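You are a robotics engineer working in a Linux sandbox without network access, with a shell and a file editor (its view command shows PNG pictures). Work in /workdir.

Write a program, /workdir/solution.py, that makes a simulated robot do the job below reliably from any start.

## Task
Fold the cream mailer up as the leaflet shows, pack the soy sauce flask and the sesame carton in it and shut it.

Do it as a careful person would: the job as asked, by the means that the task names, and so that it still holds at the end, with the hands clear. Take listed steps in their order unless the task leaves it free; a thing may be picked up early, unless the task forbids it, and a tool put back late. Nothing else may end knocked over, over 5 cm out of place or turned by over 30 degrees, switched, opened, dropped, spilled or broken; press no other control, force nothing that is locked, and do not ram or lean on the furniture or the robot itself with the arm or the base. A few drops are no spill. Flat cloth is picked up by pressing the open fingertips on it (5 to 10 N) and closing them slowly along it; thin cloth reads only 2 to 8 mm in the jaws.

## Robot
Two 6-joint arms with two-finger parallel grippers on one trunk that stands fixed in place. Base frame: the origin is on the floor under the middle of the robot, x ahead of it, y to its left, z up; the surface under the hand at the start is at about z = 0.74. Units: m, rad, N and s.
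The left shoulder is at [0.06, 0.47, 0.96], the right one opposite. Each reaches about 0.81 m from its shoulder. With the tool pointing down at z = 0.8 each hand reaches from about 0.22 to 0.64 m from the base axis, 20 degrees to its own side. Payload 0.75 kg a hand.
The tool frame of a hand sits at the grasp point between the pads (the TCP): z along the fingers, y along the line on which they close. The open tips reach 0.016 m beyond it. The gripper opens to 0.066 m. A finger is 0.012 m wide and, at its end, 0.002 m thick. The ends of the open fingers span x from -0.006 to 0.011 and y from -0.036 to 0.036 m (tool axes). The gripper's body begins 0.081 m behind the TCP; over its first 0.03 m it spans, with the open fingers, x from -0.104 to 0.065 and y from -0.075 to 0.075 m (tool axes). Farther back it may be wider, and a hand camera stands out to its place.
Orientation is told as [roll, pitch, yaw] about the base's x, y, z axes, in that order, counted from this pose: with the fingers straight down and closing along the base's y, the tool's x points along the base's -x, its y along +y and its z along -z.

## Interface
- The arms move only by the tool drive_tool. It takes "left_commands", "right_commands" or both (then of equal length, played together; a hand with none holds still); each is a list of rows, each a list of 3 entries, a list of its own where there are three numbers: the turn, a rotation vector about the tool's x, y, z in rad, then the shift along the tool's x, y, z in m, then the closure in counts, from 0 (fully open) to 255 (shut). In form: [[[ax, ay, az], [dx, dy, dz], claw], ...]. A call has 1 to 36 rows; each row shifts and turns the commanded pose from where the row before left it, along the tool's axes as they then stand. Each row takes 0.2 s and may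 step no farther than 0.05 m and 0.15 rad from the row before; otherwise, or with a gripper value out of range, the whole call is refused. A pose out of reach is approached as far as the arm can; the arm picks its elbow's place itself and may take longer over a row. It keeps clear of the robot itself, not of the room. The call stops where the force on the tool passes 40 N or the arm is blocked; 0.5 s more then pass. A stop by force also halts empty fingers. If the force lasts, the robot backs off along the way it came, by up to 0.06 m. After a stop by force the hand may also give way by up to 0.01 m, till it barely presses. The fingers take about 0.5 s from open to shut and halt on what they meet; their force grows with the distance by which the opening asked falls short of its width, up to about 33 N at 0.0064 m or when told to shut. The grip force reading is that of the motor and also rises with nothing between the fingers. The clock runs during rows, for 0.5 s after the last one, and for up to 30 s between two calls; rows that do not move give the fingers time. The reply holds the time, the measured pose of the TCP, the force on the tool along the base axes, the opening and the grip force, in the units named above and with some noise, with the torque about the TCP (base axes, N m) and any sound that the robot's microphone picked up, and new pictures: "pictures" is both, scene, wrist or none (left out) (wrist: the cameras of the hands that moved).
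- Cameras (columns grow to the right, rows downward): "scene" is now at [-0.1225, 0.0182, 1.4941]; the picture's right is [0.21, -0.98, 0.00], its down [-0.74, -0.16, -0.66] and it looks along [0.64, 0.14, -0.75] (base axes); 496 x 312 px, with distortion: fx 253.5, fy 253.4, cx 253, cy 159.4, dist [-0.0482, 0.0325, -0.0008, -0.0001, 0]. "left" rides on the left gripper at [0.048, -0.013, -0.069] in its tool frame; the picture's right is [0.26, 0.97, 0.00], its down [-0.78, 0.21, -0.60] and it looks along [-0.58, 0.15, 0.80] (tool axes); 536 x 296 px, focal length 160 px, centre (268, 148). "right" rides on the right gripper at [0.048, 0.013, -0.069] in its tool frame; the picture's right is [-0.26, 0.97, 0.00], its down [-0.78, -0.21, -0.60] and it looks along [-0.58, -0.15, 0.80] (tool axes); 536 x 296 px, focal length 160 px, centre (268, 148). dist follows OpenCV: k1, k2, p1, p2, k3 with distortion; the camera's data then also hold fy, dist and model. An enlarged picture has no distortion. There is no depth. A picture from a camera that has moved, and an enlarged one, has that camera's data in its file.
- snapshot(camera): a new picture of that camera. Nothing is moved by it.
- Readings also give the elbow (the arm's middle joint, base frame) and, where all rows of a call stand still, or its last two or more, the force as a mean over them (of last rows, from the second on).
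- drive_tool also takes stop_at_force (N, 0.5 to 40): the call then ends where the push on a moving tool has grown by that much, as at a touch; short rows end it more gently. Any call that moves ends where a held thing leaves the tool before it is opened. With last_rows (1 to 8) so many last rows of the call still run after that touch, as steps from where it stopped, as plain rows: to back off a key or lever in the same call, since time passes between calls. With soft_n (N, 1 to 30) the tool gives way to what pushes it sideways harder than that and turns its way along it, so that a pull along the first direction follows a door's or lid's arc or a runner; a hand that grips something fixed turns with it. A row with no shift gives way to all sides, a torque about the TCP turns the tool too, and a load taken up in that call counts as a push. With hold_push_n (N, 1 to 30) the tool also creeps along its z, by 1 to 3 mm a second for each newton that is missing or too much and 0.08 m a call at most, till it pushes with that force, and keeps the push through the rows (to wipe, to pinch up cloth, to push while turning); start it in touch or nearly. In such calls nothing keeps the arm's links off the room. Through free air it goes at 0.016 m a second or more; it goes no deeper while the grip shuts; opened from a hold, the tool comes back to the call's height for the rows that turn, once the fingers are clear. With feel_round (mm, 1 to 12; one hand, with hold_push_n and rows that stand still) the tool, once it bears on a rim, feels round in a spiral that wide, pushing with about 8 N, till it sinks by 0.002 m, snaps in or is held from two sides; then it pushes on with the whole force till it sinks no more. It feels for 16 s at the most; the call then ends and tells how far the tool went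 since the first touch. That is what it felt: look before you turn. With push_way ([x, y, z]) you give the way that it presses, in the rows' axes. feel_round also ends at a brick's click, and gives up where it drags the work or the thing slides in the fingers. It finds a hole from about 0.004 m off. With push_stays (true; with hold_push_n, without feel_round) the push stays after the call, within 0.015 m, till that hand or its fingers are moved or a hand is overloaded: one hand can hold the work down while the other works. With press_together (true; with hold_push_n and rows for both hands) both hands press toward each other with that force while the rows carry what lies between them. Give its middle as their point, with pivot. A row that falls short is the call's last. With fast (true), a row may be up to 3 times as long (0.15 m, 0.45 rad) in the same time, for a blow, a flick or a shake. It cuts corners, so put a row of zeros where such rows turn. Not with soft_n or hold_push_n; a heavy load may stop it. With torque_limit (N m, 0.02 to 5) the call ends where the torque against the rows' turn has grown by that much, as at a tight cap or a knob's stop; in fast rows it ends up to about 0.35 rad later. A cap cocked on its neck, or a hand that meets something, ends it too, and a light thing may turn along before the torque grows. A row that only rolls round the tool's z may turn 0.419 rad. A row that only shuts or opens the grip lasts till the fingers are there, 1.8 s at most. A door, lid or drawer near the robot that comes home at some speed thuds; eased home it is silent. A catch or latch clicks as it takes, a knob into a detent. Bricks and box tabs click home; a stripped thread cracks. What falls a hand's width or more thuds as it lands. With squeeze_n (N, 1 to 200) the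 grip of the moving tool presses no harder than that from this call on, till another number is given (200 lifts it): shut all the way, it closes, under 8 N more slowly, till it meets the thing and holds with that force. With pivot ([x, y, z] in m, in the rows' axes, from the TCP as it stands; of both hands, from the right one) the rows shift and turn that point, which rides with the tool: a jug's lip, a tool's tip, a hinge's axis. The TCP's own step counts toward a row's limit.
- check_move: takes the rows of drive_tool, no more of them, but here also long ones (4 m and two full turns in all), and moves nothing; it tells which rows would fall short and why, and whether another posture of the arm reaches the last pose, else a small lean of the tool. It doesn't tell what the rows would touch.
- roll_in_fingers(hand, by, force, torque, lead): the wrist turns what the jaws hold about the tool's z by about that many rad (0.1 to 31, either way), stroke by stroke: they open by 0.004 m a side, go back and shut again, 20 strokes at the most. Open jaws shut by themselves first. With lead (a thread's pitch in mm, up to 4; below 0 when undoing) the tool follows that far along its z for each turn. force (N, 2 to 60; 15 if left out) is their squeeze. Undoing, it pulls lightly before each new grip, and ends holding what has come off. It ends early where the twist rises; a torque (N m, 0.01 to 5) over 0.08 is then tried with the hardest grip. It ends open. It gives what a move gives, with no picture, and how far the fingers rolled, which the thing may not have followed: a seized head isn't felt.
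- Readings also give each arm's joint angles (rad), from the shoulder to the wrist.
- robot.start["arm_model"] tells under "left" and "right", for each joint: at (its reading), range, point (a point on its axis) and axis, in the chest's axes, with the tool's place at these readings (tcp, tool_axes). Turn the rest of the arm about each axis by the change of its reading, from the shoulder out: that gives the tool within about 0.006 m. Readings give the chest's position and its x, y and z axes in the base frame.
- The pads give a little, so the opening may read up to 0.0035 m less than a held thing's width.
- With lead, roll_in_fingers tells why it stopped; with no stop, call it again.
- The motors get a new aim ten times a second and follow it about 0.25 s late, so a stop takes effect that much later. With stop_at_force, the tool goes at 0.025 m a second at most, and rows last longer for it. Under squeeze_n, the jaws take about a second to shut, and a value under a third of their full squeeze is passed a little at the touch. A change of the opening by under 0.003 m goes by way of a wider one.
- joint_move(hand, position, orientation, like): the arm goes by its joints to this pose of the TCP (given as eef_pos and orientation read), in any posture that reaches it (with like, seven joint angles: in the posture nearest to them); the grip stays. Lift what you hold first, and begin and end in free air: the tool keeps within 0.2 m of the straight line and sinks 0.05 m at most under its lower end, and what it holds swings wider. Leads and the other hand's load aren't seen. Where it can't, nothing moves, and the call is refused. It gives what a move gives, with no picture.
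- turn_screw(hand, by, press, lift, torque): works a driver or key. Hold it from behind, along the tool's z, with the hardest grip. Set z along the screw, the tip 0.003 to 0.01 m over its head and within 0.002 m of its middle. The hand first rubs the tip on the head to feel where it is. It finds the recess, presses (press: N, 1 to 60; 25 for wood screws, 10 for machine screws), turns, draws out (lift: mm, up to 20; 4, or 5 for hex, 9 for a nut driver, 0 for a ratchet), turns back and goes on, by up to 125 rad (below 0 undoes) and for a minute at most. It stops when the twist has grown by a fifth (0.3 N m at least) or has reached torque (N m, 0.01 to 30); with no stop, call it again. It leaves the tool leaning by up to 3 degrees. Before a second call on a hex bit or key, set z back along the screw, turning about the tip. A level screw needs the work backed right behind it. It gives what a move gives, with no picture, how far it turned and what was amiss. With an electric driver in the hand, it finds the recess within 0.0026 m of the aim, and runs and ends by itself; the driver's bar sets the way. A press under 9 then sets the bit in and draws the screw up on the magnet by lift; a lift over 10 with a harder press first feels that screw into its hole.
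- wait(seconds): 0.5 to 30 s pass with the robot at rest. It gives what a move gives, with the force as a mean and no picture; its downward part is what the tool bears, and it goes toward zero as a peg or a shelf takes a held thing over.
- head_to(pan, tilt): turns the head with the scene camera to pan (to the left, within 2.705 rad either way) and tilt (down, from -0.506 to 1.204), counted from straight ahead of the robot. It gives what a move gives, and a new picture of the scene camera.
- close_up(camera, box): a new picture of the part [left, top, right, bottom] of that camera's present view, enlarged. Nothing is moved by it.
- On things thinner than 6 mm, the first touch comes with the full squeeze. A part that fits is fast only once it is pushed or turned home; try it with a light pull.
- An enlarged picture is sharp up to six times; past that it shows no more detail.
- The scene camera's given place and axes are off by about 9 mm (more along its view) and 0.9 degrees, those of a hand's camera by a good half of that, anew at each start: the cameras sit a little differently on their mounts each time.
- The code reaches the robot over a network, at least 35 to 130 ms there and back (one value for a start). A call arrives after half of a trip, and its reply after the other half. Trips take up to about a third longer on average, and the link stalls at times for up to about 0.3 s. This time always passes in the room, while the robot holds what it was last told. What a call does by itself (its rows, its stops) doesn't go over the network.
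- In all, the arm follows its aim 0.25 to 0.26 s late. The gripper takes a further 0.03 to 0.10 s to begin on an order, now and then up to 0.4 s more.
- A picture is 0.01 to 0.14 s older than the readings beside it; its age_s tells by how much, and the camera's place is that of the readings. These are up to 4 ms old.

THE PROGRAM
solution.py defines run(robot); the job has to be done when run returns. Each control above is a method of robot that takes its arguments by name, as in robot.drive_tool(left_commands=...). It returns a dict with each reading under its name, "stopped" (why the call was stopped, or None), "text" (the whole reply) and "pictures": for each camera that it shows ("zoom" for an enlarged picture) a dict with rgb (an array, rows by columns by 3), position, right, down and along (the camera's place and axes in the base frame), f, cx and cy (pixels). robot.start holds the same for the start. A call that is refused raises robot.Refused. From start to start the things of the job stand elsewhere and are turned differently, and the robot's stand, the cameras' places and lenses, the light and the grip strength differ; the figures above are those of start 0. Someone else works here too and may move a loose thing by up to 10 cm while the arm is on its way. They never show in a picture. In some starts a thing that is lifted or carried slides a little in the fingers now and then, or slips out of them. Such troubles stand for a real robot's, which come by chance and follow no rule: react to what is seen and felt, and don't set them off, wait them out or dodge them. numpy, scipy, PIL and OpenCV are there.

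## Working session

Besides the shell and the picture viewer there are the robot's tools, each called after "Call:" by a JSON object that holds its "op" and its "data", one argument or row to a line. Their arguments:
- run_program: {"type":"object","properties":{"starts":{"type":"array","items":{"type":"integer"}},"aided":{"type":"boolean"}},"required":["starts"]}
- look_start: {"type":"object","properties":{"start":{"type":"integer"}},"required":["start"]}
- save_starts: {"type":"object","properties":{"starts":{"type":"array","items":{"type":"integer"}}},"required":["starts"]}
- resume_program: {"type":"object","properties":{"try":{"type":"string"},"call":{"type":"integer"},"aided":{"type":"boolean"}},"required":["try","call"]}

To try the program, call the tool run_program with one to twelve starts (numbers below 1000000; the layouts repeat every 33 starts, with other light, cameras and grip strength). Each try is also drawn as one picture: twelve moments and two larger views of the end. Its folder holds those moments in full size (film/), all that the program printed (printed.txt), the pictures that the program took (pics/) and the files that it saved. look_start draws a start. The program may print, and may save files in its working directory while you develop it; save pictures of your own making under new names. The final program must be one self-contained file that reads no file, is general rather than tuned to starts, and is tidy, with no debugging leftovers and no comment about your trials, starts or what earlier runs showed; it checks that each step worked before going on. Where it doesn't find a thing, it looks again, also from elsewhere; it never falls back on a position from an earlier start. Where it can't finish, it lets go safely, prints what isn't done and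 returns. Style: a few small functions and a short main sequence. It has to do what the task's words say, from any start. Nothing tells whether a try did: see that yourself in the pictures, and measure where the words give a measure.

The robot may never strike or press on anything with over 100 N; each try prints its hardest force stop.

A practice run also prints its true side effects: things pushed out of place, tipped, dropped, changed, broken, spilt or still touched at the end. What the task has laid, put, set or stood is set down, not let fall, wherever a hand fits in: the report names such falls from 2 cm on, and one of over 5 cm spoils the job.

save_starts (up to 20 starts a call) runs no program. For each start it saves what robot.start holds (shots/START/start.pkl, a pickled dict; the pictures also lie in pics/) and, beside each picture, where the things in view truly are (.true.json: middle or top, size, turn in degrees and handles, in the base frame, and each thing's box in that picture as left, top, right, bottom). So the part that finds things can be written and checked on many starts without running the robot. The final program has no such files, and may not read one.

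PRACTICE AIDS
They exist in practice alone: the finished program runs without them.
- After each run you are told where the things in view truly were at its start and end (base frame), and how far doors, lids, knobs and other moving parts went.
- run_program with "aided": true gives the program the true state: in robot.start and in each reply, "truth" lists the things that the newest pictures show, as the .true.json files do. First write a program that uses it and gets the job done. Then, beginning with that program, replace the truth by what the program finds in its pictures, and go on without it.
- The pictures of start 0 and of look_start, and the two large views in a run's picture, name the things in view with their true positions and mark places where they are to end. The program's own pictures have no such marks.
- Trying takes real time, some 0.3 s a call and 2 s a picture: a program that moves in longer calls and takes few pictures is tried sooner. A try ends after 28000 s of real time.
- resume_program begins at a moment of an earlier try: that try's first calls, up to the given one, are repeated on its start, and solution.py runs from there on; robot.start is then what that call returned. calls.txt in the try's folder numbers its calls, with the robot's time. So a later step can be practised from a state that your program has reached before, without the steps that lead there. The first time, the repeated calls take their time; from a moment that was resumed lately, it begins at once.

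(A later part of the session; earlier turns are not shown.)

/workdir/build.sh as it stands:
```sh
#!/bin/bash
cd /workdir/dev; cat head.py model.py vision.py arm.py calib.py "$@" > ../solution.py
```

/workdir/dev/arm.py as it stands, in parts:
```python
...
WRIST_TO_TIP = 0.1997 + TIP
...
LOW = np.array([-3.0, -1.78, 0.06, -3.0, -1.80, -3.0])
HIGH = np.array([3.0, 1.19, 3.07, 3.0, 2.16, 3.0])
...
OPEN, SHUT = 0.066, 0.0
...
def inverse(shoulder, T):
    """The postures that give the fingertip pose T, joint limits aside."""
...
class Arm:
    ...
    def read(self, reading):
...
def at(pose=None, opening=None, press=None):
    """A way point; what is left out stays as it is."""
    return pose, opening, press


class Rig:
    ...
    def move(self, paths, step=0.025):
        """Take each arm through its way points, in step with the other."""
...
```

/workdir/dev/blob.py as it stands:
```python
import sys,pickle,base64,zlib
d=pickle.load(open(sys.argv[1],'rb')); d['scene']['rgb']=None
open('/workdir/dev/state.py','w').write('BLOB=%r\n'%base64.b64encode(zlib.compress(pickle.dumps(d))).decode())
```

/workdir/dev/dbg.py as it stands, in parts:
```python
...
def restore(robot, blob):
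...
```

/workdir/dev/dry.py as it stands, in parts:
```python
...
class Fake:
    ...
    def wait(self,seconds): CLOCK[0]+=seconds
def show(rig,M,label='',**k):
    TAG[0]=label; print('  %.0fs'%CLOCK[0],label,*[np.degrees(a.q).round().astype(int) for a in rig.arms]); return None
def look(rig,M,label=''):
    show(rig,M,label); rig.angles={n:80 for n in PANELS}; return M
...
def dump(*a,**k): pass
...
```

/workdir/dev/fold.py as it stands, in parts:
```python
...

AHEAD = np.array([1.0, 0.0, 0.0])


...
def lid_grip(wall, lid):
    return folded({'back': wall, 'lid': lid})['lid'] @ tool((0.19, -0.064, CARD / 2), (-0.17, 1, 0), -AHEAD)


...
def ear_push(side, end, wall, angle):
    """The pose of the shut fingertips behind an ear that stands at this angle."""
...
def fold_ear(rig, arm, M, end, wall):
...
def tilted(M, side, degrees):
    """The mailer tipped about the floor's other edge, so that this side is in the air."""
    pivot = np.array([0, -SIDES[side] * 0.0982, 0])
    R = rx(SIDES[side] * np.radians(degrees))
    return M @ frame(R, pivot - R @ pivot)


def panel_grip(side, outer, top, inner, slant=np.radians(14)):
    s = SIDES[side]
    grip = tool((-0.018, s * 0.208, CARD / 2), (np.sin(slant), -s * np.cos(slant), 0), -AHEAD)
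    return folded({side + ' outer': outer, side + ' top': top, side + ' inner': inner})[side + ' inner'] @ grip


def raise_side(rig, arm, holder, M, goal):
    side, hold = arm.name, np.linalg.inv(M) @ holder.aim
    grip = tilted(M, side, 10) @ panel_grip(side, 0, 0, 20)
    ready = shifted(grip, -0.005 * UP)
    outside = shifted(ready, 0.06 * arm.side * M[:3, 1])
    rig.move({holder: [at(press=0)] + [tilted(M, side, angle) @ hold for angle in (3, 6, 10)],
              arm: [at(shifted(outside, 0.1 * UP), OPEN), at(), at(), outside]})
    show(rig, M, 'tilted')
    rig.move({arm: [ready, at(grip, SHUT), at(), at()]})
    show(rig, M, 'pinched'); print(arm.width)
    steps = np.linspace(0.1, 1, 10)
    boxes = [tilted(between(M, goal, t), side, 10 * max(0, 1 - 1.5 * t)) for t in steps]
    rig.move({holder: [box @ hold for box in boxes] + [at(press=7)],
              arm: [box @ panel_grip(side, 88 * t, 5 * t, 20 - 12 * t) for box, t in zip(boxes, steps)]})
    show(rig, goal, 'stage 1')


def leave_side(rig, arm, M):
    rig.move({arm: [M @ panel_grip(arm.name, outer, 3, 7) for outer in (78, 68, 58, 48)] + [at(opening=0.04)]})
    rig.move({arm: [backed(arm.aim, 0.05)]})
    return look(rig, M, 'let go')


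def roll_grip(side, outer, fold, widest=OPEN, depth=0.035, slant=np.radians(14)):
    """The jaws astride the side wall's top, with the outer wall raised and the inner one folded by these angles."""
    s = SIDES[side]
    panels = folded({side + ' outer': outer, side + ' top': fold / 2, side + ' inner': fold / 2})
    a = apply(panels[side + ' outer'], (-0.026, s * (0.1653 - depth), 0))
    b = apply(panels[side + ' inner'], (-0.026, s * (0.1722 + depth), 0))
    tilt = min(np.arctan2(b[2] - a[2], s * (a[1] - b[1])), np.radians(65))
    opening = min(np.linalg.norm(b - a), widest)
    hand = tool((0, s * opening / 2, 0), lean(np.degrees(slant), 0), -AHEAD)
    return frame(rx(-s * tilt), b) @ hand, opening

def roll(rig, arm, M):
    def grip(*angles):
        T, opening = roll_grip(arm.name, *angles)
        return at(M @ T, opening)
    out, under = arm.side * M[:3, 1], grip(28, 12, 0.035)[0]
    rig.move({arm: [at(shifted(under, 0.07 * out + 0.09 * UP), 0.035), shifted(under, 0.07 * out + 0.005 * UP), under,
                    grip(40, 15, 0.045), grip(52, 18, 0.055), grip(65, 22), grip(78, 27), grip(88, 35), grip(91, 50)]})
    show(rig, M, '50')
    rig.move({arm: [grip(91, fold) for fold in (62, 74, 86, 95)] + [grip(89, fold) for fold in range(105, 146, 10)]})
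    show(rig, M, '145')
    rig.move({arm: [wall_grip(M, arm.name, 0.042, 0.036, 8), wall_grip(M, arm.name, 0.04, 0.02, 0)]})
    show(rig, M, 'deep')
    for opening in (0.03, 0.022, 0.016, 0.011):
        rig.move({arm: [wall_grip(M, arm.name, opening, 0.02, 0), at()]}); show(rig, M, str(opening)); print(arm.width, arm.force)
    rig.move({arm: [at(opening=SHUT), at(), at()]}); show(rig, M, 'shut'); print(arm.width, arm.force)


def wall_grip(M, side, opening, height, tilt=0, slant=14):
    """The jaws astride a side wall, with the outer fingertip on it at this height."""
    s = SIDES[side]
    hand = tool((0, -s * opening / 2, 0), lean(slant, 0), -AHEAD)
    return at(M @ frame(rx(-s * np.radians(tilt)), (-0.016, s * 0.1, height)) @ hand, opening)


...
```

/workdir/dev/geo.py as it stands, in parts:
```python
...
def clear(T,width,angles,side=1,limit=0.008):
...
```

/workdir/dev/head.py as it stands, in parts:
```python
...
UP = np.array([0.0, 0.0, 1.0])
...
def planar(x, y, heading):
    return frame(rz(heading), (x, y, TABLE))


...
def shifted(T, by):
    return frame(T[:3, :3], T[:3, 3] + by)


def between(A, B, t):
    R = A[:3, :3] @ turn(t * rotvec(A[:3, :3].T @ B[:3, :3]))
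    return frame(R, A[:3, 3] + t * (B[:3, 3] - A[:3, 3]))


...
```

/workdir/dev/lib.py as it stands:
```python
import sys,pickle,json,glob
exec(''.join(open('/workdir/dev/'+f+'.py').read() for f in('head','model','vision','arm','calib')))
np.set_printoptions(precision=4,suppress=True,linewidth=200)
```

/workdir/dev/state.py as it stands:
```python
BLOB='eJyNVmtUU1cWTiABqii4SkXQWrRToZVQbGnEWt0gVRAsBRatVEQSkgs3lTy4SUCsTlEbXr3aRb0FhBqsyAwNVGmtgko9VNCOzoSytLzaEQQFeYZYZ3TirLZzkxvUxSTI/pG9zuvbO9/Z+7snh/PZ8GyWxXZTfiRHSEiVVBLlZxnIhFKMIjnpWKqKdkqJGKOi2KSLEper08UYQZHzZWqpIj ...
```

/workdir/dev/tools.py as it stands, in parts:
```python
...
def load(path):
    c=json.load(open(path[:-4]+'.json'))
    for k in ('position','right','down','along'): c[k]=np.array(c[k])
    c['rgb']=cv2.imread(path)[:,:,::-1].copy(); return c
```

Call:
{"op": "resume_program", "data": {
  "try": "043_start1",
  "call": 121,
  "aided": true
}}

```text
start 1: the program ran to its end; ended at 266 s after 25 calls; force stops 0; side effects: none; picture: runs/044_start1/film.png
truly, at the start (base frame, m): cream mailer middle [0.362, 0.128, 0.741], turned -91.0 degrees; soy sauce flask middle [0.405, -0.341, 0.759], turned 124.0 degrees; cream mailer inside top [0.366, 0.128, 0.743], turned -91.0 degrees; sesame carton middle [0.357, -0.268, 0.758], turned 117.0 degrees; cream mailer front wall middle [0.269, 0.129, 0.741], turned to 0.0 degrees (shut 90.0, open 0.0); cream mailer right outer wall middle [0.36, -0.004, 0.741], turned to -0.0 degrees (shut 90.0, open 0.0); cream mailer back wall middle [0.454, 0.127, 0.741], turned to -0.0 degrees (shut 90.0, open 0.0); cream mailer right front ear middle [0.269, 0.008, 0.741], turned to -0.0 degrees (shut 90.0, open 0.0); cream mailer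 right wall top middle [0.36, -0.041, 0.741], turned to 0.0 degrees (shut 90.0, open 0.0); cream mailer right back ear middle [0.452, 0.006, 0.741], turned to 0.0 degrees (shut 90.0, open 0.0); cream mailer left outer wall middle [0.363, 0.26, 0.741], turned to -0.0 degrees (shut 90.0, open 0.0); cream mailer left front ear middle [0.272, 0.25, 0.741], turned to -0.0 degrees (shut 90.0, open 0.0); yellow board middle [0.384, -0.304, 0.744], turned 121.0 degrees; cream mailer left back ear middle [0.454, 0.249, 0.741], turned to 0.0 degrees (shut 90.0, open 0.0); cream mailer right inner wall middle [0.36, -0.077, 0.741], turned to 0.0 degrees (shut 90.0, open 0.0); cream mailer left wall top middle [0.363, 0.297, 0.741], turned to 0.0 degrees (shut 90.0, open 0.0)
truly, at the end (base frame, m): cream mailer middle [0.377, 0.172, 0.741], turned -101.0 degrees; soy sauce flask middle [0.405, -0.341, 0.759], turned 124.0 degrees; cream mailer inside top [0.381, 0.171, 0.743], turned -101.0 degrees; sesame carton middle [0.357, -0.268, 0.758], turned 117.0 degrees; cream mailer right inner wall middle [0.338, -0.03, 0.742], turned to 0.1 degrees (shut 90.0, open 0.0); cream mailer right wall top middle [0.345, 0.006, 0.742], turned to -0.1 degrees (shut 90.0, open 0.0); cream mailer left wall top middle [0.395, 0.265, 0.809], turned to 81.8 degrees (shut 90.0, open 0.0); cream mailer right outer wall middle [0.352, 0.042, 0.742], turned to 0.0 degrees (shut 90.0, open 0.0); cream mailer left inner wall middle [0.394, 0.262, 0.776], turned to 97.5 degrees (shut 90.0, open 0.0); cream mailer left front ear middle [0.361, 0.272, 0.775], turned to 89.5 degrees (shut 90.0, open 0.0); cream mailer left outer wall middle [0.396, 0.269, 0.775], turned to 89.6 degrees (shut 90.0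, open 0.0); cream mailer left lid wing middle [0.465, 0.269, 0.866], turned to 0.7 degrees (shut 90.0, open 0.0); cream mailer right front ear middle [0.291, 0.065, 0.773], turned to -6.8 degrees (shut 90.0, open 0.0); cream mailer right back ear middle [0.419, 0.041, 0.773], turned to -10.5 degrees (shut 90.0, open 0.0); cream mailer left back ear middle [0.43, 0.258, 0.776], turned to 89.5 degrees (shut 90.0, open 0.0); cream mailer lid middle [0.444, 0.159, 0.866], turned to 0.8 degrees (shut 90.0, open 0.0)
truly, parts that move: cream mailer front wall turns from 90 (shut) to 0 (open) degrees: 0 at the start, -0.5 to 145.9 on the way, 87 at the end; cream mailer right outer wall turns from 90 (shut) to 0 (open) degrees: -0 at the start, -0.1 to 6 on the way, 0 at the end; cream mailer back wall turns from 90 (shut) to 0 (open) degrees: -0 at the start, -0 to 146 on the way, 85.5 at the end; cream mailer right front ear turns from 90 (shut) to 0 (open) degrees: -0 at the start, -22.1 to 0.4 on the way, -6.8 at the end; cream mailer right wall top turns from 90 (shut) to 0 (open) degrees: 0 at the start, -0.5 to 2.1 on the way, -0.1 at the end; cream mailer right back ear turns from 90 (shut) to 0 (open) degrees: 0 at the start, -23.1 to 0.5 on the way, -10.5 at the end; cream mailer left outer wall turns from 90 (shut) to 0 (open) degrees: -0 at the start, -0.5 to 90.4 on the way, 89.6 at the end; cream mailer left front ear turns from 90 (shut) to 0 (open) degrees: -0 at the start, -21.3 to 153.9 on the way, 89.5 at the end
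0 start |  @374,175,742 -10/0 Rfe=-7 Rbe=-11 front=87 Lfe=90 Louter=41 | L [-90  50 132] R [  -2 -190    3]
1 50 |  @374,175,744 -10/1 Ltop=37 Lfe=91 Louter=90 Linner=13 Lbe=90 Rfe=-7 Rbe=-11 front=87 back=85 | L [-26  87  70] R [  -2 -186    3]
2 145 |  @375,175,742 -10/0 Lfe=91 Ltop=99 Louter=90 Linner=42 Lbe=90 Rfe=-7 Rbe=-10 front=87 back=86 | L [-22  87  44] R [  -2 -186    3]
3 deep |  @376,175,742 -10/0 Linner=49 Lfe=90 Louter=90 Ltop=99 Lbe=90 front=87 Rfe=-7 Rbe=-10 back=86 | L [-14  80  21] R [  -2 -186    3]
STOP stopped in row 2 (left hand): the held thing left the tool; the commanded pose is now the measured one
4 0.03 |  @377,175,741 -11/0 Lfe=90 Linner=60 Louter=90 Ltop=99 Lbe=90 front=87 Rfe=-7 Rbe=-10 back=86 | L [-13  86  21] R [  -1 -187    4]
0.0281 [ 3.8 -2.  -2.7]
5 0.022 |  @378,173,743 -11/1 Lfe=89 Linner=73 Louter=89 Ltop=91 Lbe=89 Rfe=-7 Rbe=-10 front=87 back=86 | L [-11  87  25] R [  -1 -187    4]
0.0233 [ 4.8 -2.9 -4.6]
6 0.016 |  @378,172,742 -11/1 Lfe=89 Linner=92 Louter=89 Ltop=78 Lbe=89 Rfe=-7 Rbe=-10 front=87 back=86 | L [-11  89  26] R [  -1 -186    4]
0.0174 [ 3.6 -4.2 -4.5]
STOP stopped in row 2 (left hand): the held thing left the tool; the commanded pose is now the measured one
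7 0.011 |  @377,171,741 -11/0 Lfe=90 Linner=99 Louter=90 Ltop=80 Lbe=90 Rfe=-7 Rbe=-10 front=87 back=86 | L [-13  92  25] R [  -1 -186    4]
0.0107 [ 4.4 -3.4 -4. ]
8 shut |  @377,171,742 -11/0 Lfe=90 Linner=100 Louter=90 Ltop=81 Lbe=90 Rfe=-7 Rbe=-10 front=87 back=86 | L [-13  92  26] R [  -1 -186    4] heard: click, click
0.0083 [ 1.5 -1.8  0.5]
STATE state.pkl t 260.5
9 open |  @377,171,741 -11/0 Lfe=90 Louter=90 Linner=98 Ltop=81 Lbe=90 Rfe=-7 Rbe=-10 front=87 back=86 | L [-13  93  26] R [  -1 -186    4]
10 shut |  @377,172,742 -11/0 Lfe=90 Linner=99 Louter=90 Ltop=82 Lbe=90 Rfe=-7 Rbe=-10 front=87 back=86 | L [-13  93  26] R [  -1 -186    5]
0.008
11 open |  @377,172,741 -11/0 Ltop=82 Linner=98 Lfe=90 Louter=90 Rfe=-7 Rbe=-10 Lbe=90 front=87 | L [-11  93 107] R [  -1 -186    5]
```

```bash
cd /workdir
python3 - <<'E'
import json,glob,numpy as np
for i in range(20):
    T={}
    for f in sorted(glob.glob(f'shots/{i}/pics/*.true.json')):
        d=json.load(open(f)); d=d if isinstance(d,list) else d.get('things',d)
        for t in d: T[t['name']]=t
    m=T['cream mailer']
    s=f"{i:2d} M {m['centre'][0]:.2f} {m['centre'][1]:.2f} {m['yaw']+90:4.0f} |"
    for n,t in T.items():
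        if 'cream' in n: continue
        c=t.get('centre',t.get('top'))
        s+=f" {n[:12]} {c[0]:.2f},{c[1]:.2f},{t.get('yaw',0):.0f}"
        if 'board' in n:
            a=np.radians(t['yaw']); s+=f"(left {c[1]+0.085*(abs(np.cos(a))+abs(np.sin(a))):.2f})"
    print(s)
E
python3 - <<'E'
import cv2,numpy as np
ims=[cv2.imread(f'/workdir/shots/{i}/pics/000_scene.png') if cv2.imread(f'/workdir/shots/{i}/pics/000_scene.png') is not None else None for i in range(20)]
import glob
ims=[cv2.imread(sorted(glob.glob(f'/workdir/shots/{i}/pics/*scene.png'))[0]) for i in range(20)]
for i,m in enumerate(ims): cv2.putText(m,str(i),(4,22),0,0.8,(0,0,255),2)
ims=[cv2.resize(m,(397,250),interpolation=cv2.INTER_AREA) for m in ims]
cv2.imwrite('/tmp/a.png',np.vstack([np.hstack(ims[i:i+4]) for i in range(0,20,4)]))
E
```

```text
 0 M 0.38 0.13   27 | soy sauce fl 0.41,-0.18,-7 sesame carto 0.49,-0.19,-14 yellow board 0.45,-0.19,-10(left -0.09)
 1 M 0.36 0.13   -1 | soy sauce fl 0.41,-0.34,124 sesame carto 0.36,-0.27,117 yellow board 0.38,-0.30,121(left -0.19)
 2 M 0.37 0.17   28 | soy sauce fl 0.40,-0.28,99 sesame carto 0.39,-0.20,92 yellow board 0.39,-0.24,96(left -0.15)
 3 M 0.30 0.16  -11 | soy sauce fl 0.36,-0.36,99 sesame carto 0.35,-0.28,92
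 4 M 0.37 0.21   18 | soy sauce fl 0.47,-0.22,-159 sesame carto 0.39,-0.25,-166 yellow board 0.43,-0.23,-162(left -0.13)
 5 M 0.37 0.23   15 | soy sauce fl 0.45,-0.11,-126 sesame carto 0.40,-0.18,-133 yellow board 0.42,-0.14,-129(left -0.02)
 6 M 0.35 0.27   25 | soy sauce fl 0.36,-0.13,-113 sesame carto 0.32,-0.21,-120 yellow board 0.34,-0.17,-116(left -0.06)
 7 M 0.32 0.21  -17 | soy sauce fl 0.39,-0.28,-145 sesame carto 0.32,-0.33,-152
 8 M 0.33 0.12    5 | soy sauce fl 0.38,-0.30,-20 sesame carto 0.46,-0.33,-27 yellow board 0.42,-0.32,-23(left -0.21)
 9 M 0.47 0.29   26 | soy sauce fl 0.62,-0.22,-172 sesame carto 0.53,-0.23,-179 yellow board 0.58,-0.22,-175(left -0.13)
10 M 0.37 0.18   10 | soy sauce fl 0.44,-0.21,-160 sesame carto 0.36,-0.24,-167
11 M 0.34 0.14   21 | soy sauce fl 0.33,-0.31,91 sesame carto 0.33,-0.22,84 yellow board 0.33,-0.26,88(left -0.18)
12 M 0.30 0.10   15 | soy sauce fl 0.42,-0.27,-176 sesame carto 0.34,-0.27,177 yellow board 0.38,-0.27,-179(left -0.18)
13 M 0.35 0.24  -25 | soy sauce fl 0.36,-0.22,-10 sesame carto 0.45,-0.24,-17 yellow board 0.40,-0.24,-13(left -0.13)
14 M 0.27 0.13  -20 | soy sauce fl 0.35,-0.26,-13 sesame carto 0.44,-0.28,-20
15 M 0.32 0.12   28 | soy sauce fl 0.43,-0.31,77 sesame carto 0.45,-0.22,70
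16 M 0.36 0.13   19 | soy sauce fl 0.40,-0.26,170 sesame carto 0.32,-0.24,163
17 M 0.36 0.15   27 | soy sauce fl 0.34,-0.35,82 sesame carto 0.36,-0.26,75 yellow board 0.35,-0.30,79(left -0.21)
18 M 0.34 0.27  -12 | soy sauce fl 0.43,-0.11,165 sesame carto 0.35,-0.08,158 yellow board 0.39,-0.09,162(left 0.01)
19 M 0.28 0.18  -13 | soy sauce fl 0.38,-0.25,119 sesame carto 0.34,-0.18,112 yellow board 0.37,-0.21,116(left -0.10)
```

View /tmp/a.png

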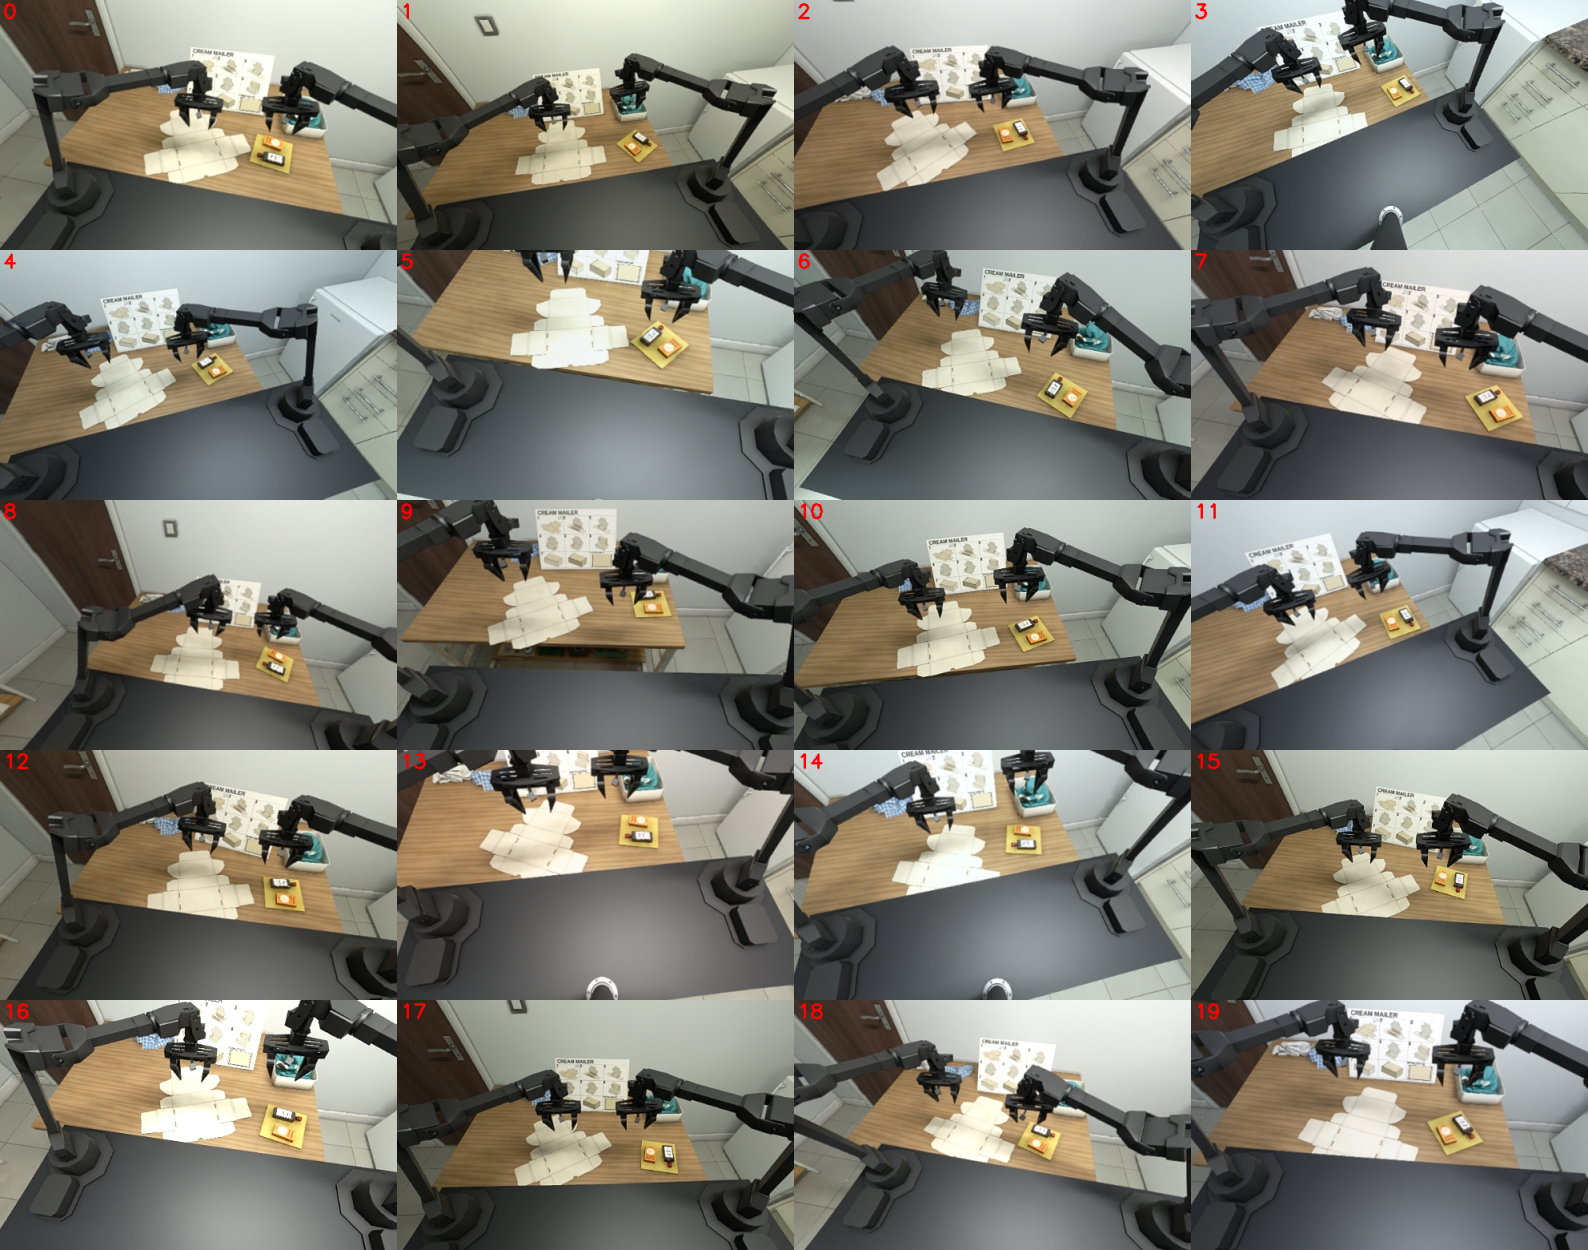

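```bash
cd /workdir; python3 - <<'E'
s=open('dev/fold.py').read()
a=s.index("def raise_side"); b=s.index("def leave_side")
s=s[:a]+'''def tip_up(rig, holder, M, goal, side):
    """The holding hand tips the mailer so that this side is in the air, and takes it to the goal. Returns the hand's pose on it."""
    hold = np.linalg.inv(M) @ holder.aim
    rig.move({holder: [at(press=0)] + [tilted(M, side, angle) @ hold for angle in (3, 6, TILT)] +
              [tilted(between(M, goal, t), side, TILT) @ hold for t in (0.5, 1)]})
    return hold


def raise_side(rig, arm, holder, hold, M, goal):
    side = arm.name
    grip = tilted(M, side, TILT) @ panel_grip(side, 0, 0, 20)
    ready = shifted(grip, -0.005 * UP)
    outside = shifted(ready, 0.06 * arm.side * M[:3, 1])
    rig.move({arm: [at(shifted(outside, 0.07 * UP), OPEN), outside, ready, at(grip, SHUT), at(), at()]})
    show(rig, M, 'pinched'); print(arm.width)
    steps = np.linspace(0.1, 1, 10)
    boxes = [tilted(between(M, goal, t), side, TILT * min(1, 1.6 * (1 - t))) for t in steps]
    rig.move({holder: [box @ hold for box in boxes] + [at(press=7)],
              arm: [box @ panel_grip(side, 90 * t, 8 * t, 20 - 8 * t) for box, t in zip(boxes, steps)]})
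    show(rig, goal, 'stage 1')


'''+s[b:]
s=s.replace("AHEAD = np.array([1.0, 0.0, 0.0])","AHEAD = np.array([1.0, 0.0, 0.0])\nTILT = 10")
s=s.replace("np.radians(65))\n    opening","np.radians(np.interp(outer, (45, 80), (57, 65))))\n    opening")
a=s.index("    out, under = arm.side"); b=s.index("    show(rig, M, '50')")
s=s[:a]+'''    out, under = arm.side * M[:3, 1], grip(34, 14, SHUT)[0]
    rig.move({arm: [at(shifted(under, 0.05 * out + 0.08 * UP), SHUT), shifted(under, 0.05 * out + 0.005 * UP), under,
                    grip(45, 16, 0.012), grip(55, 19, 0.03), grip(66, 22, 0.048), grip(78, 27), grip(88, 35), grip(91, 50)]})
'''+s[b:]
open('dev/fold.py','w').write(s)
E
python3 dev/blob.py runs/044_start1/state.pkl; cp dev/state.py dev/state_044.py; grep -n "260\.[3-7]" runs/044_start1/calls.txt
cat > dev/e17.py <<'E'
def run(robot):
    rig, M, d = restore(robot, BLOB)
    rig.W = d['W']
    L, R = rig.left, rig.right
    for a in rig.arms: a.read(robot.start)
    rig.move({R: [at(press=0), shifted(R.aim, 0.04 * UP), shifted(R.aim, 0.12 * UP)]})
    M = look(rig, M, 'start')
    L.aim = L.pose
    goal = planar(0.38, 0.16, np.radians(-8))
    hold = tip_up(rig, L, M, goal, 'right')
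    show(rig, goal, 'tipped')
    for end in ('back', 'front'):
        fold_ear(rig, R, tilted(goal, 'right', TILT), end, 85)
        show(rig, goal, 'ear done')
    M, goal = goal, planar(0.37, 0.125, np.radians(-8))
    raise_side(rig, R, L, hold, M, goal)
    robot.wait(seconds=3)
    M = leave_side(rig, R, goal)
    dump(rig, M, 'stage1.pkl', W=rig.W)
    roll(rig, R, M)
    dump(rig, M, W=rig.W)
    rig.move({R: [at(opening=0.03), at(), shifted(R.aim, 0.08 * UP)]}); show(rig, M, 'open')
E
./build.sh fold.py dbg.py state_044.py e17.py; python3 dev/dry.py | grep -v '^0\.'
```

```text
139:139 260.5 s drive_tool
140:140 260.5 s close_up
  2s start [-36  19 128  16  19 -41] [ 55  28  88  16  43 -28]
  4s tipped [-32  18 131 -16  12 -10] [ 55  28  88  16  43 -28]
  11s back ear [-32  18 131 -16  12 -10] [57 47 78 41  8 41]
  20s ear done [-32  18 131 -16  12 -10] [ 49  24 102  66  19  11]Traceback (most recent call last):
  File "/workdir/dev/dry.py", line 36, in <module>
    run(Fake())
    ~~~^^^^^^^^
  File "<string>", line 850, in run
  File "<string>", line 669, in fold_ear
  File "<string>", line 445, in move
  File "<string>", line 365, in line
  File "<string>", line 353, in posture
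Failed: the right arm cannot reach [0.272 0.019 0.818]
```

```bash
cd /workdir; cat > dev/maps.py <<'E'
exec(open('/workdir/dev/geo.py').read())
exec(open('/workdir/dev/fold.py').read())
SH={'left':np.array([0.06,0.47,0.96]),'right':np.array([0.06,-0.47,0.96])}
def ease(side,T):
    "margin in deg-like units"
    sh=SH[side]; qs=inverse(sh,T)
    if not qs: return -9,'r'
    q=qs[0]; span=np.linalg.norm(T[:3,3]-T[:3,2]*WRIST_TO_TIP-sh)
    lim=np.degrees(np.minimum(q-LOW,HIGH-q))
    c=[(np.degrees(q[4])-10,'s'),((0.596-span)*1000,'r')]+[(l,str(i)) for i,l in enumerate(lim)]
    return min(c)
def table(needs,xs=np.arange(0.32,0.47,0.03),ys=np.arange(0.10,0.29,0.03),hs=(-30,-20,-10,0,10,20,30)):
    print('      '+' | '.join(('h=%d'%h).center(5*len(ys)-1) for h in hs)); print('      '+' | '.join(' '.join('%4.2f'%y for y in ys) for h in hs))
    for x in xs[::-1]:
        row=[]
        for h in hs:
            r=[]
            for y in ys:
                M=planar(x,y,np.radians(h)); e=min((*ease(s,M@T),s[0].upper()) for s,T in needs)
                r.append('%2d%s%s'%(e[0],e[2],e[1]) if e[0]>0 else '  %s%s'%(e[2].lower(),e[1]))
            row.append(' '.join(r))
        print('%.2f  '%x+' | '.join(row))
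I=np.eye(4)
def rollkeys(s): return [(s,roll_grip(s,*a)[0]) for a in ((34,14,0),(66,22,0.048),(91,50),(91,95),(89,125),(89,145))]+[(s,wall_grip(I,s,0.04,0.02)[0]),(s,wall_grip(I,s,0.01,0.02)[0])]
def earkeys(s,B=I): return [(s,B@ear_push(s,e,80,a)) for e in('back','front') for a in(-28,20,70,110,155)]
E
cat > /tmp/m1.py <<'E'
exec(open('/workdir/dev/maps.py').read())
hs=(-20,-10,0,10,20)
B=tilted(I,'right',TILT)
print('F right ears'); table(earkeys('right',B)+[('right',B@panel_grip('right',0,0,20))],hs=hs)
print('F holder'); table([('left',B@wall_grip(I,'left',0.01,0.02)[0])],hs=hs)
print('G right roll'); table(rollkeys('right')+[('right',panel_grip('right',o,8,12)) for o in (50,70,90)],hs=hs)
print('left roll'); table(rollkeys('left')+[('left',panel_grip('left',o,8,12)) for o in (50,70,90)],hs=hs)
E
python3 /tmp/m1.py
```

```text
F right ears
                    h=-20                |               h=-10                |                h=0                 |                h=10                |                h=20               
      0.10 0.13 0.16 0.19 0.22 0.25 0.28 | 0.10 0.13 0.16 0.19 0.22 0.25 0.28 | 0.10 0.13 0.16 0.19 0.22 0.25 0.28 | 0.10 0.13 0.16 0.19 0.22 0.25 0.28 | 0.10 0.13 0.16 0.19 0.22 0.25 0.28
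0.44    rs   r3   rs   rs   rs   rr   rr |  3Rs  0Rs   rs   rs   rs   rr   rr | 10R1  6R1  0R1   rr   rr   rr   rr |   rr   rr   rr   rr   rr   rr   rr |   rr   rr   rr   rr   rr   rr   rr
0.41    rs   rs   rs   rs   rs   r1   rr |  1Rs  0Rs   rs   rs   rs   rr   rr | 11Rs  8Rs  6Rs  2R1   rr   rr   rr |  3R1   rr   rr   rr   rr   rr   rr |   rr   rr   rr   rr   rr   rr   rr
0.38    rs   rs   rs   rs   rs  1Rs   rr |   rs   rs   r3   rs   rs   r3   rr |  9Rs  7Rs  4Rs  2Rs  0Rs   rr   rr | 10R1  6R1   r1   rr   rr   rr   rr |   rr   rr   rr   rr   rr   rr   rr
0.35    r3   rs   rs   rs   rs  0Rs   r1 |   r3   rs   rs   r3   rs   rs   rr |  6Rs  5Rs  3Rs  0Rs   rs   rs   rr | 15R1 12R1  7R1  0R1   rr   rr   rr |  2R1   rr   rr   rr   rr   rr   rr
0.32    r3   rs   rs   rs   rs   rs  0Rs |   rs   rs   rs   r3   rs   rs   rs |  4Rs  2Rs  2Rs   rs   rs   rs   r1 | 14Rs 13Rs 11Rs  8R1  1R1   rr   rr |  9R1  4R1   rr   rr   rr   rr   rr
F holder
                    h=-20                |               h=-10                |                h=0                 |                h=10                |                h=20               
      0.10 0.13 0.16 0.19 0.22 0.25 0.28 | 0.10 0.13 0.16 0.19 0.22 0.25 0.28 | 0.10 0.13 0.16 0.19 0.22 0.25 0.28 | 0.10 0.13 0.16 0.19 0.22 0.25 0.28 | 0.10 0.13 0.16 0.19 0.22 0.25 0.28
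0.44  19Ls 18Ls 17Ls 17Ls 17Ls 17Ls 18Ls | 15Ls 13Ls 12Ls 12Ls 11Ls 12Ls 12Ls | 13Ls 11Ls  9Ls  8Ls  7Ls  7Ls  7Ls | 13Ls 10Ls  8Ls  6Ls  4Ls  3Ls  3Ls | 15Ls 12Ls  9Ls  6Ls  4Ls  2Ls  1Ls
0.41  16Ls 14Ls 14Ls 13Ls 13Ls 14Ls 15Ls | 12Ls 10Ls  9Ls  8Ls  8Ls  8Ls  9Ls | 10Ls  8Ls  6Ls  4Ls  4Ls  3Ls  4Ls | 11Ls  8Ls  5Ls  3Ls  1Ls  0Ls  0Ls | 13Ls 10Ls  7Ls  4Ls  2Ls  0Ls   ls
0.38  12Ls 11Ls 10Ls 10Ls 10Ls 11Ls 12Ls |  9Ls  7Ls  6Ls  5Ls  5Ls  5Ls  6Ls |  8Ls  5Ls  3Ls  1Ls  0Ls  0Ls  1Ls |  9Ls  6Ls  3Ls  1Ls   ls   ls   ls | 12Ls  9Ls  6Ls  3Ls  0Ls   ls   ls
0.35   9Ls  8Ls  7Ls  7Ls  7Ls  8Ls  9Ls |  6Ls  4Ls  3Ls  2Ls  2Ls  2Ls  4Ls |  6Ls  3Ls  0Ls   ls   ls   ls   ls |  8Ls  5Ls  2Ls   ls   ls   ls   ls | 12Ls  8Ls  5Ls  2Ls   ls   ls   ls
0.32   6Ls  5Ls  4Ls  3Ls  4Ls  5Ls  6Ls |  4Ls  1Ls  0Ls   ls   ls  0Ls  1Ls |  4Ls  1Ls   ls   ls   ls   ls   ls |  7Ls  4Ls  1Ls   ls   ls   ls   ls | 11Ls  8Ls  5Ls  2Ls   ls   ls   ls
G right roll
                    h=-20                |               h=-10                |                h=0                 |                h=10                |                h=20               
      0.10 0.13 0.16 0.19 0.22 0.25 0.28 | 0.10 0.13 0.16 0.19 0.22 0.25 0.28 | 0.10 0.13 0.16 0.19 0.22 0.25 0.28 | 0.10 0.13 0.16 0.19 0.22 0.25 0.28 | 0.10 0.13 0.16 0.19 0.22 0.25 0.28
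0.44    rr   rr   rr   rr   rr   rr   rr |   rr   rr   rr   rr   rr   rr   rr |   rr   rr   rr   rr   rr   rr   rr |   rr   rr   rr   rr   rr   rr   rr |   rr   rr   rr   rr   rr   rr   rr
0.41    rr   rr   rr   rr   rr   rr   rr |   rr   rr   rr   rr   rr   rr   rr |   rr   rr   rr   rr   rr   rr   rr |   rr   rr   rr   rr   rr   rr   rr |   rr   rr   rr   rr   rr   rr   rr
0.38    rr   rr   rr   rr   rr   rr   rr |   rr   rr   rr   rr   rr   rr   rr |   rr   rr   rr   rr   rr   rr   rr |   rr   rr   rr   rr   rr   rr   rr |   rr   rr   rr   rr   rr   rr   rr
0.35    rr   rr   rr   rr   rr   rr   rr |   rr   rr   rr   rr   rr   rr   rr |   rr   rr   rr   rr   rr   rr   rr |  1Rr   rr   rr   rr   rr   rr   rr |  9Rr   rr   rr   rr   rr   rr   rr
0.32    rr   rr   rr   rr   rr   rr   rr |   rr   rr   rr   rr   rr   rr   rr |   rs   rr   rr   rr   rr   rr   rr |  5Rs   rr   rr   rr   rr   rr   rr | 13Rs   rr   rr   rr   rr   rr   rr
left roll
                    h=-20                |               h=-10                |                h=0                 |                h=10                |                h=20               
      0.10 0.13 0.16 0.19 0.22 0.25 0.28 | 0.10 0.13 0.16 0.19 0.22 0.25 0.28 | 0.10 0.13 0.16 0.19 0.22 0.25 0.28 | 0.10 0.13 0.16 0.19 0.22 0.25 0.28 | 0.10 0.13 0.16 0.19 0.22 0.25 0.28
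0.44  20Ls 20Ls 18Ls 16Ls 14Ls 13Ls 12Ls | 14Ls 13Ls 14Ls 14Ls 13Ls 12Ls 10Ls |  7Ls  7Ls  7Ls  8Ls  8Ls 10Ls 10Ls |   ls  0Ls  2Ls  2Ls  2Ls  3Ls  5Ls |   ls   ls   ls   ls   ls   ls   ls
0.41  17Ls 17Ls 15Ls 13Ls 11Ls 10Ls  9Ls | 10Ls 10Ls 10Ls 11Ls 10Ls  9Ls  7Ls |  4Ls  4Ls  4Ls  5Ls  6Ls  7Ls  7Ls |   ls   ls   ls   ls   ls  1Ls  3Ls |   ls   l3   ls   ls   ls   ls   ls
0.38  14Ls 14Ls 12Ls 10Ls  8Ls  7Ls  6Ls |  7Ls  7Ls  7Ls  9Ls  8Ls  6Ls  4Ls |  2Ls  1Ls  1Ls  2Ls  3Ls  5Ls  4Ls |   ls   ls   ls   ls   ls   ls  1Ls |   l3   ls   l3   ls   ls   ls   ls
0.35  10Ls 11Ls 10Ls  7Ls  5Ls  4Ls  3Ls |  4Ls  4Ls  5Ls  6Ls  6Ls  3Ls  2Ls |   ls   ls   ls   ls  1Ls  3Ls  2Ls |   ls   ls   ls   ls   ls   ls   ls |   l3   l3   ls   l3   ls   ls   ls
0.32   7Ls  8Ls  8Ls  5Ls  3Ls  1Ls  0Ls |  1Ls  1Ls  2Ls  3Ls  4Ls  1Ls   ls |   ls   ls   ls   ls   ls  1Ls  1Ls |   ls   ls   ls   ls   ls   ls   ls |   l3   l3   l3   ls   ls   ls   ls
```

```bash
cd /workdir; cat > /tmp/m1.py <<'E'
exec(open('/workdir/dev/maps.py').read())
hs=(-20,-10,0,10,20); ys=np.arange(0.04,0.2,0.03); xs=np.arange(0.32,0.45,0.03)
print('G right roll'); table(rollkeys('right'),hs=hs,ys=ys,xs=xs)
print('G holder'); table([('left',wall_grip(I,'left',0.01,0.02)[0])],hs=hs,ys=ys,xs=xs)
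print('lid hold'); table([('right',B@lid_grip(w,l)) for B,w,l in ((I,72,0),(I,95,-12),(tilted(I,'left',10),90,-12))],hs=hs,ys=np.arange(0.13,0.29,0.03),xs=xs)
print('left ears'); table(earkeys('left'),hs=hs,ys=np.arange(0.13,0.29,0.03),xs=xs)
M=planar(0.36,0.12,0)
for s,T in rollkeys('right'): print(np.degrees(inverse(SH[s],M@T)[0]).round())
A={'back':86,'front':87,'left outer':90,'left top':90,'left inner':90}
for sl in (0,5,10,14):
  for lid in (0,-12):
    print(sl,lid,{k:v for k,v in clear(wall_grip(I,'left',0.01,0.024,0,sl)[0],0.01,{**A,'lid':lid},1,0.02).items() if 'left outer' not in k and 'left top' not in k and 'inner' not in k and 'ear' not in k})
E
python3 /tmp/m1.py
```

```text
G right roll
                  h=-20             |             h=-10             |              h=0              |              h=10             |              h=20            
      0.04 0.07 0.10 0.13 0.16 0.19 | 0.04 0.07 0.10 0.13 0.16 0.19 | 0.04 0.07 0.10 0.13 0.16 0.19 | 0.04 0.07 0.10 0.13 0.16 0.19 | 0.04 0.07 0.10 0.13 0.16 0.19
0.44    r3   r3   r3   rr   rr   rr |   rs   rs   rs   rr   rr   rr |  7Rs  5Rs  5Rs   rr   rr   rr | 16Rs 13R1  6R1   rr   rr   rr | 17R1 12R1  5R1   rr   rr   rr
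0.41    r3   r3   rs   rr   rr   rr |   rs   rs   rs   rs   rr   rr |  5Rs  3Rs  2Rs  2Rs   rr   rr | 12Rs 13Rs 11R1  3R1   rr   rr | 21Rs 16R1 10R1  2R1   rr   rr
0.38    r3  0Rs   r5  1R1   rr   rr |   rs   rs   rs   rs   rr   rr |  2Rs  1Rs   rs   rs   rr   rr |  9Rs 10Rs  9Rs  8R1   rr   rr | 17Rs 18Rs 14R1  8R1   rr   rr
0.35   4Rs  3Rs   r5  5Rs   rr   rr |   r3   rs   rs   r3   r3   rr |   rs  0Rs   rs   rs   rs   rr |  5Rs  7Rs  7Rs  6Rs  3R1   rr | 14Rs 15Rs 16Rs 12R1  3R1   rr
0.32   7Rs  6Rs   r5  0R5   rr   rr |   r3   r3   r3   r3   r3   rr |   rs   rs   rs   rs   rs   rr |  2Rs  4Rs  5Rs  3Rs  3Rs   rr | 10Rs 11Rs 13Rs 14Rs  8R1   rr
G holder
                  h=-20             |             h=-10             |              h=0              |              h=10             |              h=20            
      0.04 0.07 0.10 0.13 0.16 0.19 | 0.04 0.07 0.10 0.13 0.16 0.19 | 0.04 0.07 0.10 0.13 0.16 0.19 | 0.04 0.07 0.10 0.13 0.16 0.19 | 0.04 0.07 0.10 0.13 0.16 0.19
0.44  29L1 25Ls 23Ls 20Ls 18Ls 16Ls | 29Ls 26Ls 23Ls 20Ls 17Ls 15Ls | 31L1 27Ls 24Ls 21Ls 18Ls 16Ls | 31L1 30Ls 26Ls 23Ls 20Ls 18Ls | 30L1 33Ls 30Ls 26Ls 23Ls 21Ls
0.41  26Ls 23Ls 20Ls 17Ls 15Ls 13Ls | 27Ls 23Ls 20Ls 17Ls 15Ls 12Ls | 29Ls 25Ls 22Ls 19Ls 16Ls 13Ls | 32Ls 28Ls 25Ls 22Ls 19Ls 16Ls | 33L1 32Ls 28Ls 25Ls 22Ls 19Ls
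0.38  23Ls 20Ls 17Ls 15Ls 12Ls 10Ls | 25Ls 21Ls 18Ls 15Ls 13Ls 10Ls | 27Ls 23Ls 20Ls 17Ls 14Ls 12Ls | 30Ls 27Ls 23Ls 20Ls 17Ls 14Ls | 34Ls 30Ls 27Ls 24Ls 21Ls 17Ls
0.35  21Ls 18Ls 15Ls 12Ls 10Ls  7Ls | 23Ls 20Ls 16Ls 13Ls 11Ls  8Ls | 26Ls 22Ls 19Ls 16Ls 13Ls 10Ls | 29Ls 26Ls 22Ls 19Ls 16Ls 13Ls | 33Ls 29Ls 26Ls 23Ls 20Ls 17Ls
0.32  20Ls 16Ls 13Ls 10Ls  8Ls  5Ls | 22Ls 18Ls 15Ls 12Ls  9Ls  6Ls | 25Ls 21Ls 18Ls 15Ls 12Ls  9Ls | 28Ls 25Ls 21Ls 18Ls 15Ls 12Ls | 32Ls 29Ls 25Ls 22Ls 19Ls 16Ls
lid hold
                  h=-20             |             h=-10             |              h=0              |              h=10             |              h=20            
      0.13 0.16 0.19 0.22 0.25 0.28 | 0.13 0.16 0.19 0.22 0.25 0.28 | 0.13 0.16 0.19 0.22 0.25 0.28 | 0.13 0.16 0.19 0.22 0.25 0.28 | 0.13 0.16 0.19 0.22 0.25 0.28
0.44  17R1 14R1 10R1  6R1  0R1   r1 |  9R1  5R1  0R1   r1   rr   rr |   r1   rr   rr   rr   rr   rr |   rr   rr   rr   rr   rr   rr |   rr   rr   rr   rr   rr   rr
0.41  20R1 17R1 14R1 10R1  6R1   r1 | 13R1 10R1  6R1  1R1   r1   rr |  4R1   r1   rr   rr   rr   rr |   rr   r1   rr   rr   rr   rr |   rr   rr   rr   rr   rr   rr
0.38  18R5 19R5 17R1 14R1 10R1  4R1 | 17R1 14R1 11R1  6R1  1R1   r1 |  9R1  5R1  0R1   r1   rr   rr |   r1   rr   rr   rr   rr   rr |   rr   rr   rr   rr   rr   rr
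0.35  14R5 14R5 14R3 12R3 11R3  8R1 | 20R1 17R1 14R1 10R1  6R1  0R1 | 13R1 10R1  6R1  0R1   r1   rr |  3R1   r1   rr   rr   rr   rr |   rr   rr   rr   rr   rr   rr
0.32  10R5 10R5 10R3  8R3  6R3  5R3 | 23R5 20R1 17R1 14R1 10R1  4R1 | 17R1 14R1 10R1  5R1   r1   rr |  8R1  4R1   r1   rr   rr   rr |   r1   rr   r1   rr   rr   rr
left ears
                  h=-20             |             h=-10             |              h=0              |              h=10             |              h=20            
      0.13 0.16 0.19 0.22 0.25 0.28 | 0.13 0.16 0.19 0.22 0.25 0.28 | 0.13 0.16 0.19 0.22 0.25 0.28 | 0.13 0.16 0.19 0.22 0.25 0.28 | 0.13 0.16 0.19 0.22 0.25 0.28
0.44    l1   l1   l1   l1   l1   l1 |  7L1  7L1  7L1  7L1  6L1  5L1 | 15L1 15L1 15L1 15L1 14L1 13L1 | 22L1 22L1 22L1 21L1 21L1 20L1 | 21L3 21L2 19L2 19L2 19L2 21L2
0.41   2L1  3L1  4L1  4L1  3L1  3L1 | 12L1 12L1 12L1 12L1 11L1 11L1 | 19L1 19L1 19L1 19L1 18L1 17L1 | 23L2 22L2 22L2 22L2 24L1 23L1 | 14L3 16L2 14L2 14L2 14L2 16L2
0.38   8L1  9L1  9L1  9L1  9L1  8L1 | 16L1 16L1 16L1 16L1 16L1 15L1 | 22L1 23L1 22L1 22L1 21L1 21L1 | 18L2 17L2 16L2 17L2 19L2 21L2 |  7L3 11L2  9L2  9L2 10L2 11L2
0.35  13L1 14L1 14L1 14L1 14L1 13L1 | 20L1 20L1 20L1 20L1 19L1 19L1 | 21L2 20L2 21L2 22L2 24L1 24L1 | 13L2 12L2 11L2 12L2 14L2 17L2 |   l3  8L2  5L2  5L2  6L2  8L2
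0.32  17L1 18L1 18L1 18L1 18L1 17L1 | 23L1 23L1 23L1 23L1 23L1 22L1 | 16L2 15L2 16L2 17L2 20L2 23L2 |  9L2  7L2  7L2  8L2 10L2 13L2 |   l3   l3  2L2  1L2  2L2  5L2
[ 46.  28. 127. 140.  37. -81.]
[ 50.  31. 121. 144.  38. -79.]
[ 55.  39. 110. 150.  36. -80.]
[ 59.  37. 100.  83.   7. -15.]
[61. 38. 91.  1. 19. 64.]
[63. 41. 83. -8. 33. 71.]
[ 66.  56.  56. -14.  63.  71.]
[ 65.  53.  62. -15.  60.  72.]
0 0 {'d405/lid': -17, 'd405/flap': 7, 'd405/left wing': -20}
0 -12 {'d405/lid': -8, 'd405/flap': 6, 'd405/left wing': -8}
5 0 {'f+/floor': 19, 'f-/floor': 19, 'd405/lid': -11, 'd405/flap': -1, 'd405/left wing': -11}
5 -12 {'f+/floor': 19, 'f-/floor': 19, 'd405/lid': 1, 'd405/flap': 19, 'd405/left wing': 1}
10 0 {'f+/floor': 18, 'f+/front': 19, 'f-/floor': 18, 'f-/front': 19, 'd405/lid': -2, 'd405/flap': 8, 'd405/left wing': -2}
10 -12 {'f+/floor': 18, 'f+/front': 19, 'f-/floor': 18, 'f-/front': 19, 'd405/lid': 10, 'd405/left wing': 10}
14 0 {'f+/floor': 17, 'f+/front': 15, 'f-/floor': 17, 'f-/front': 15, 'd405/lid': 5, 'd405/flap': 18, 'd405/left wing': 5}
14 -12 {'f+/floor': 17, 'f+/front': 15, 'f-/floor': 17, 'f-/front': 15, 'd405/lid': 16, 'd405/left wing': 16}
```

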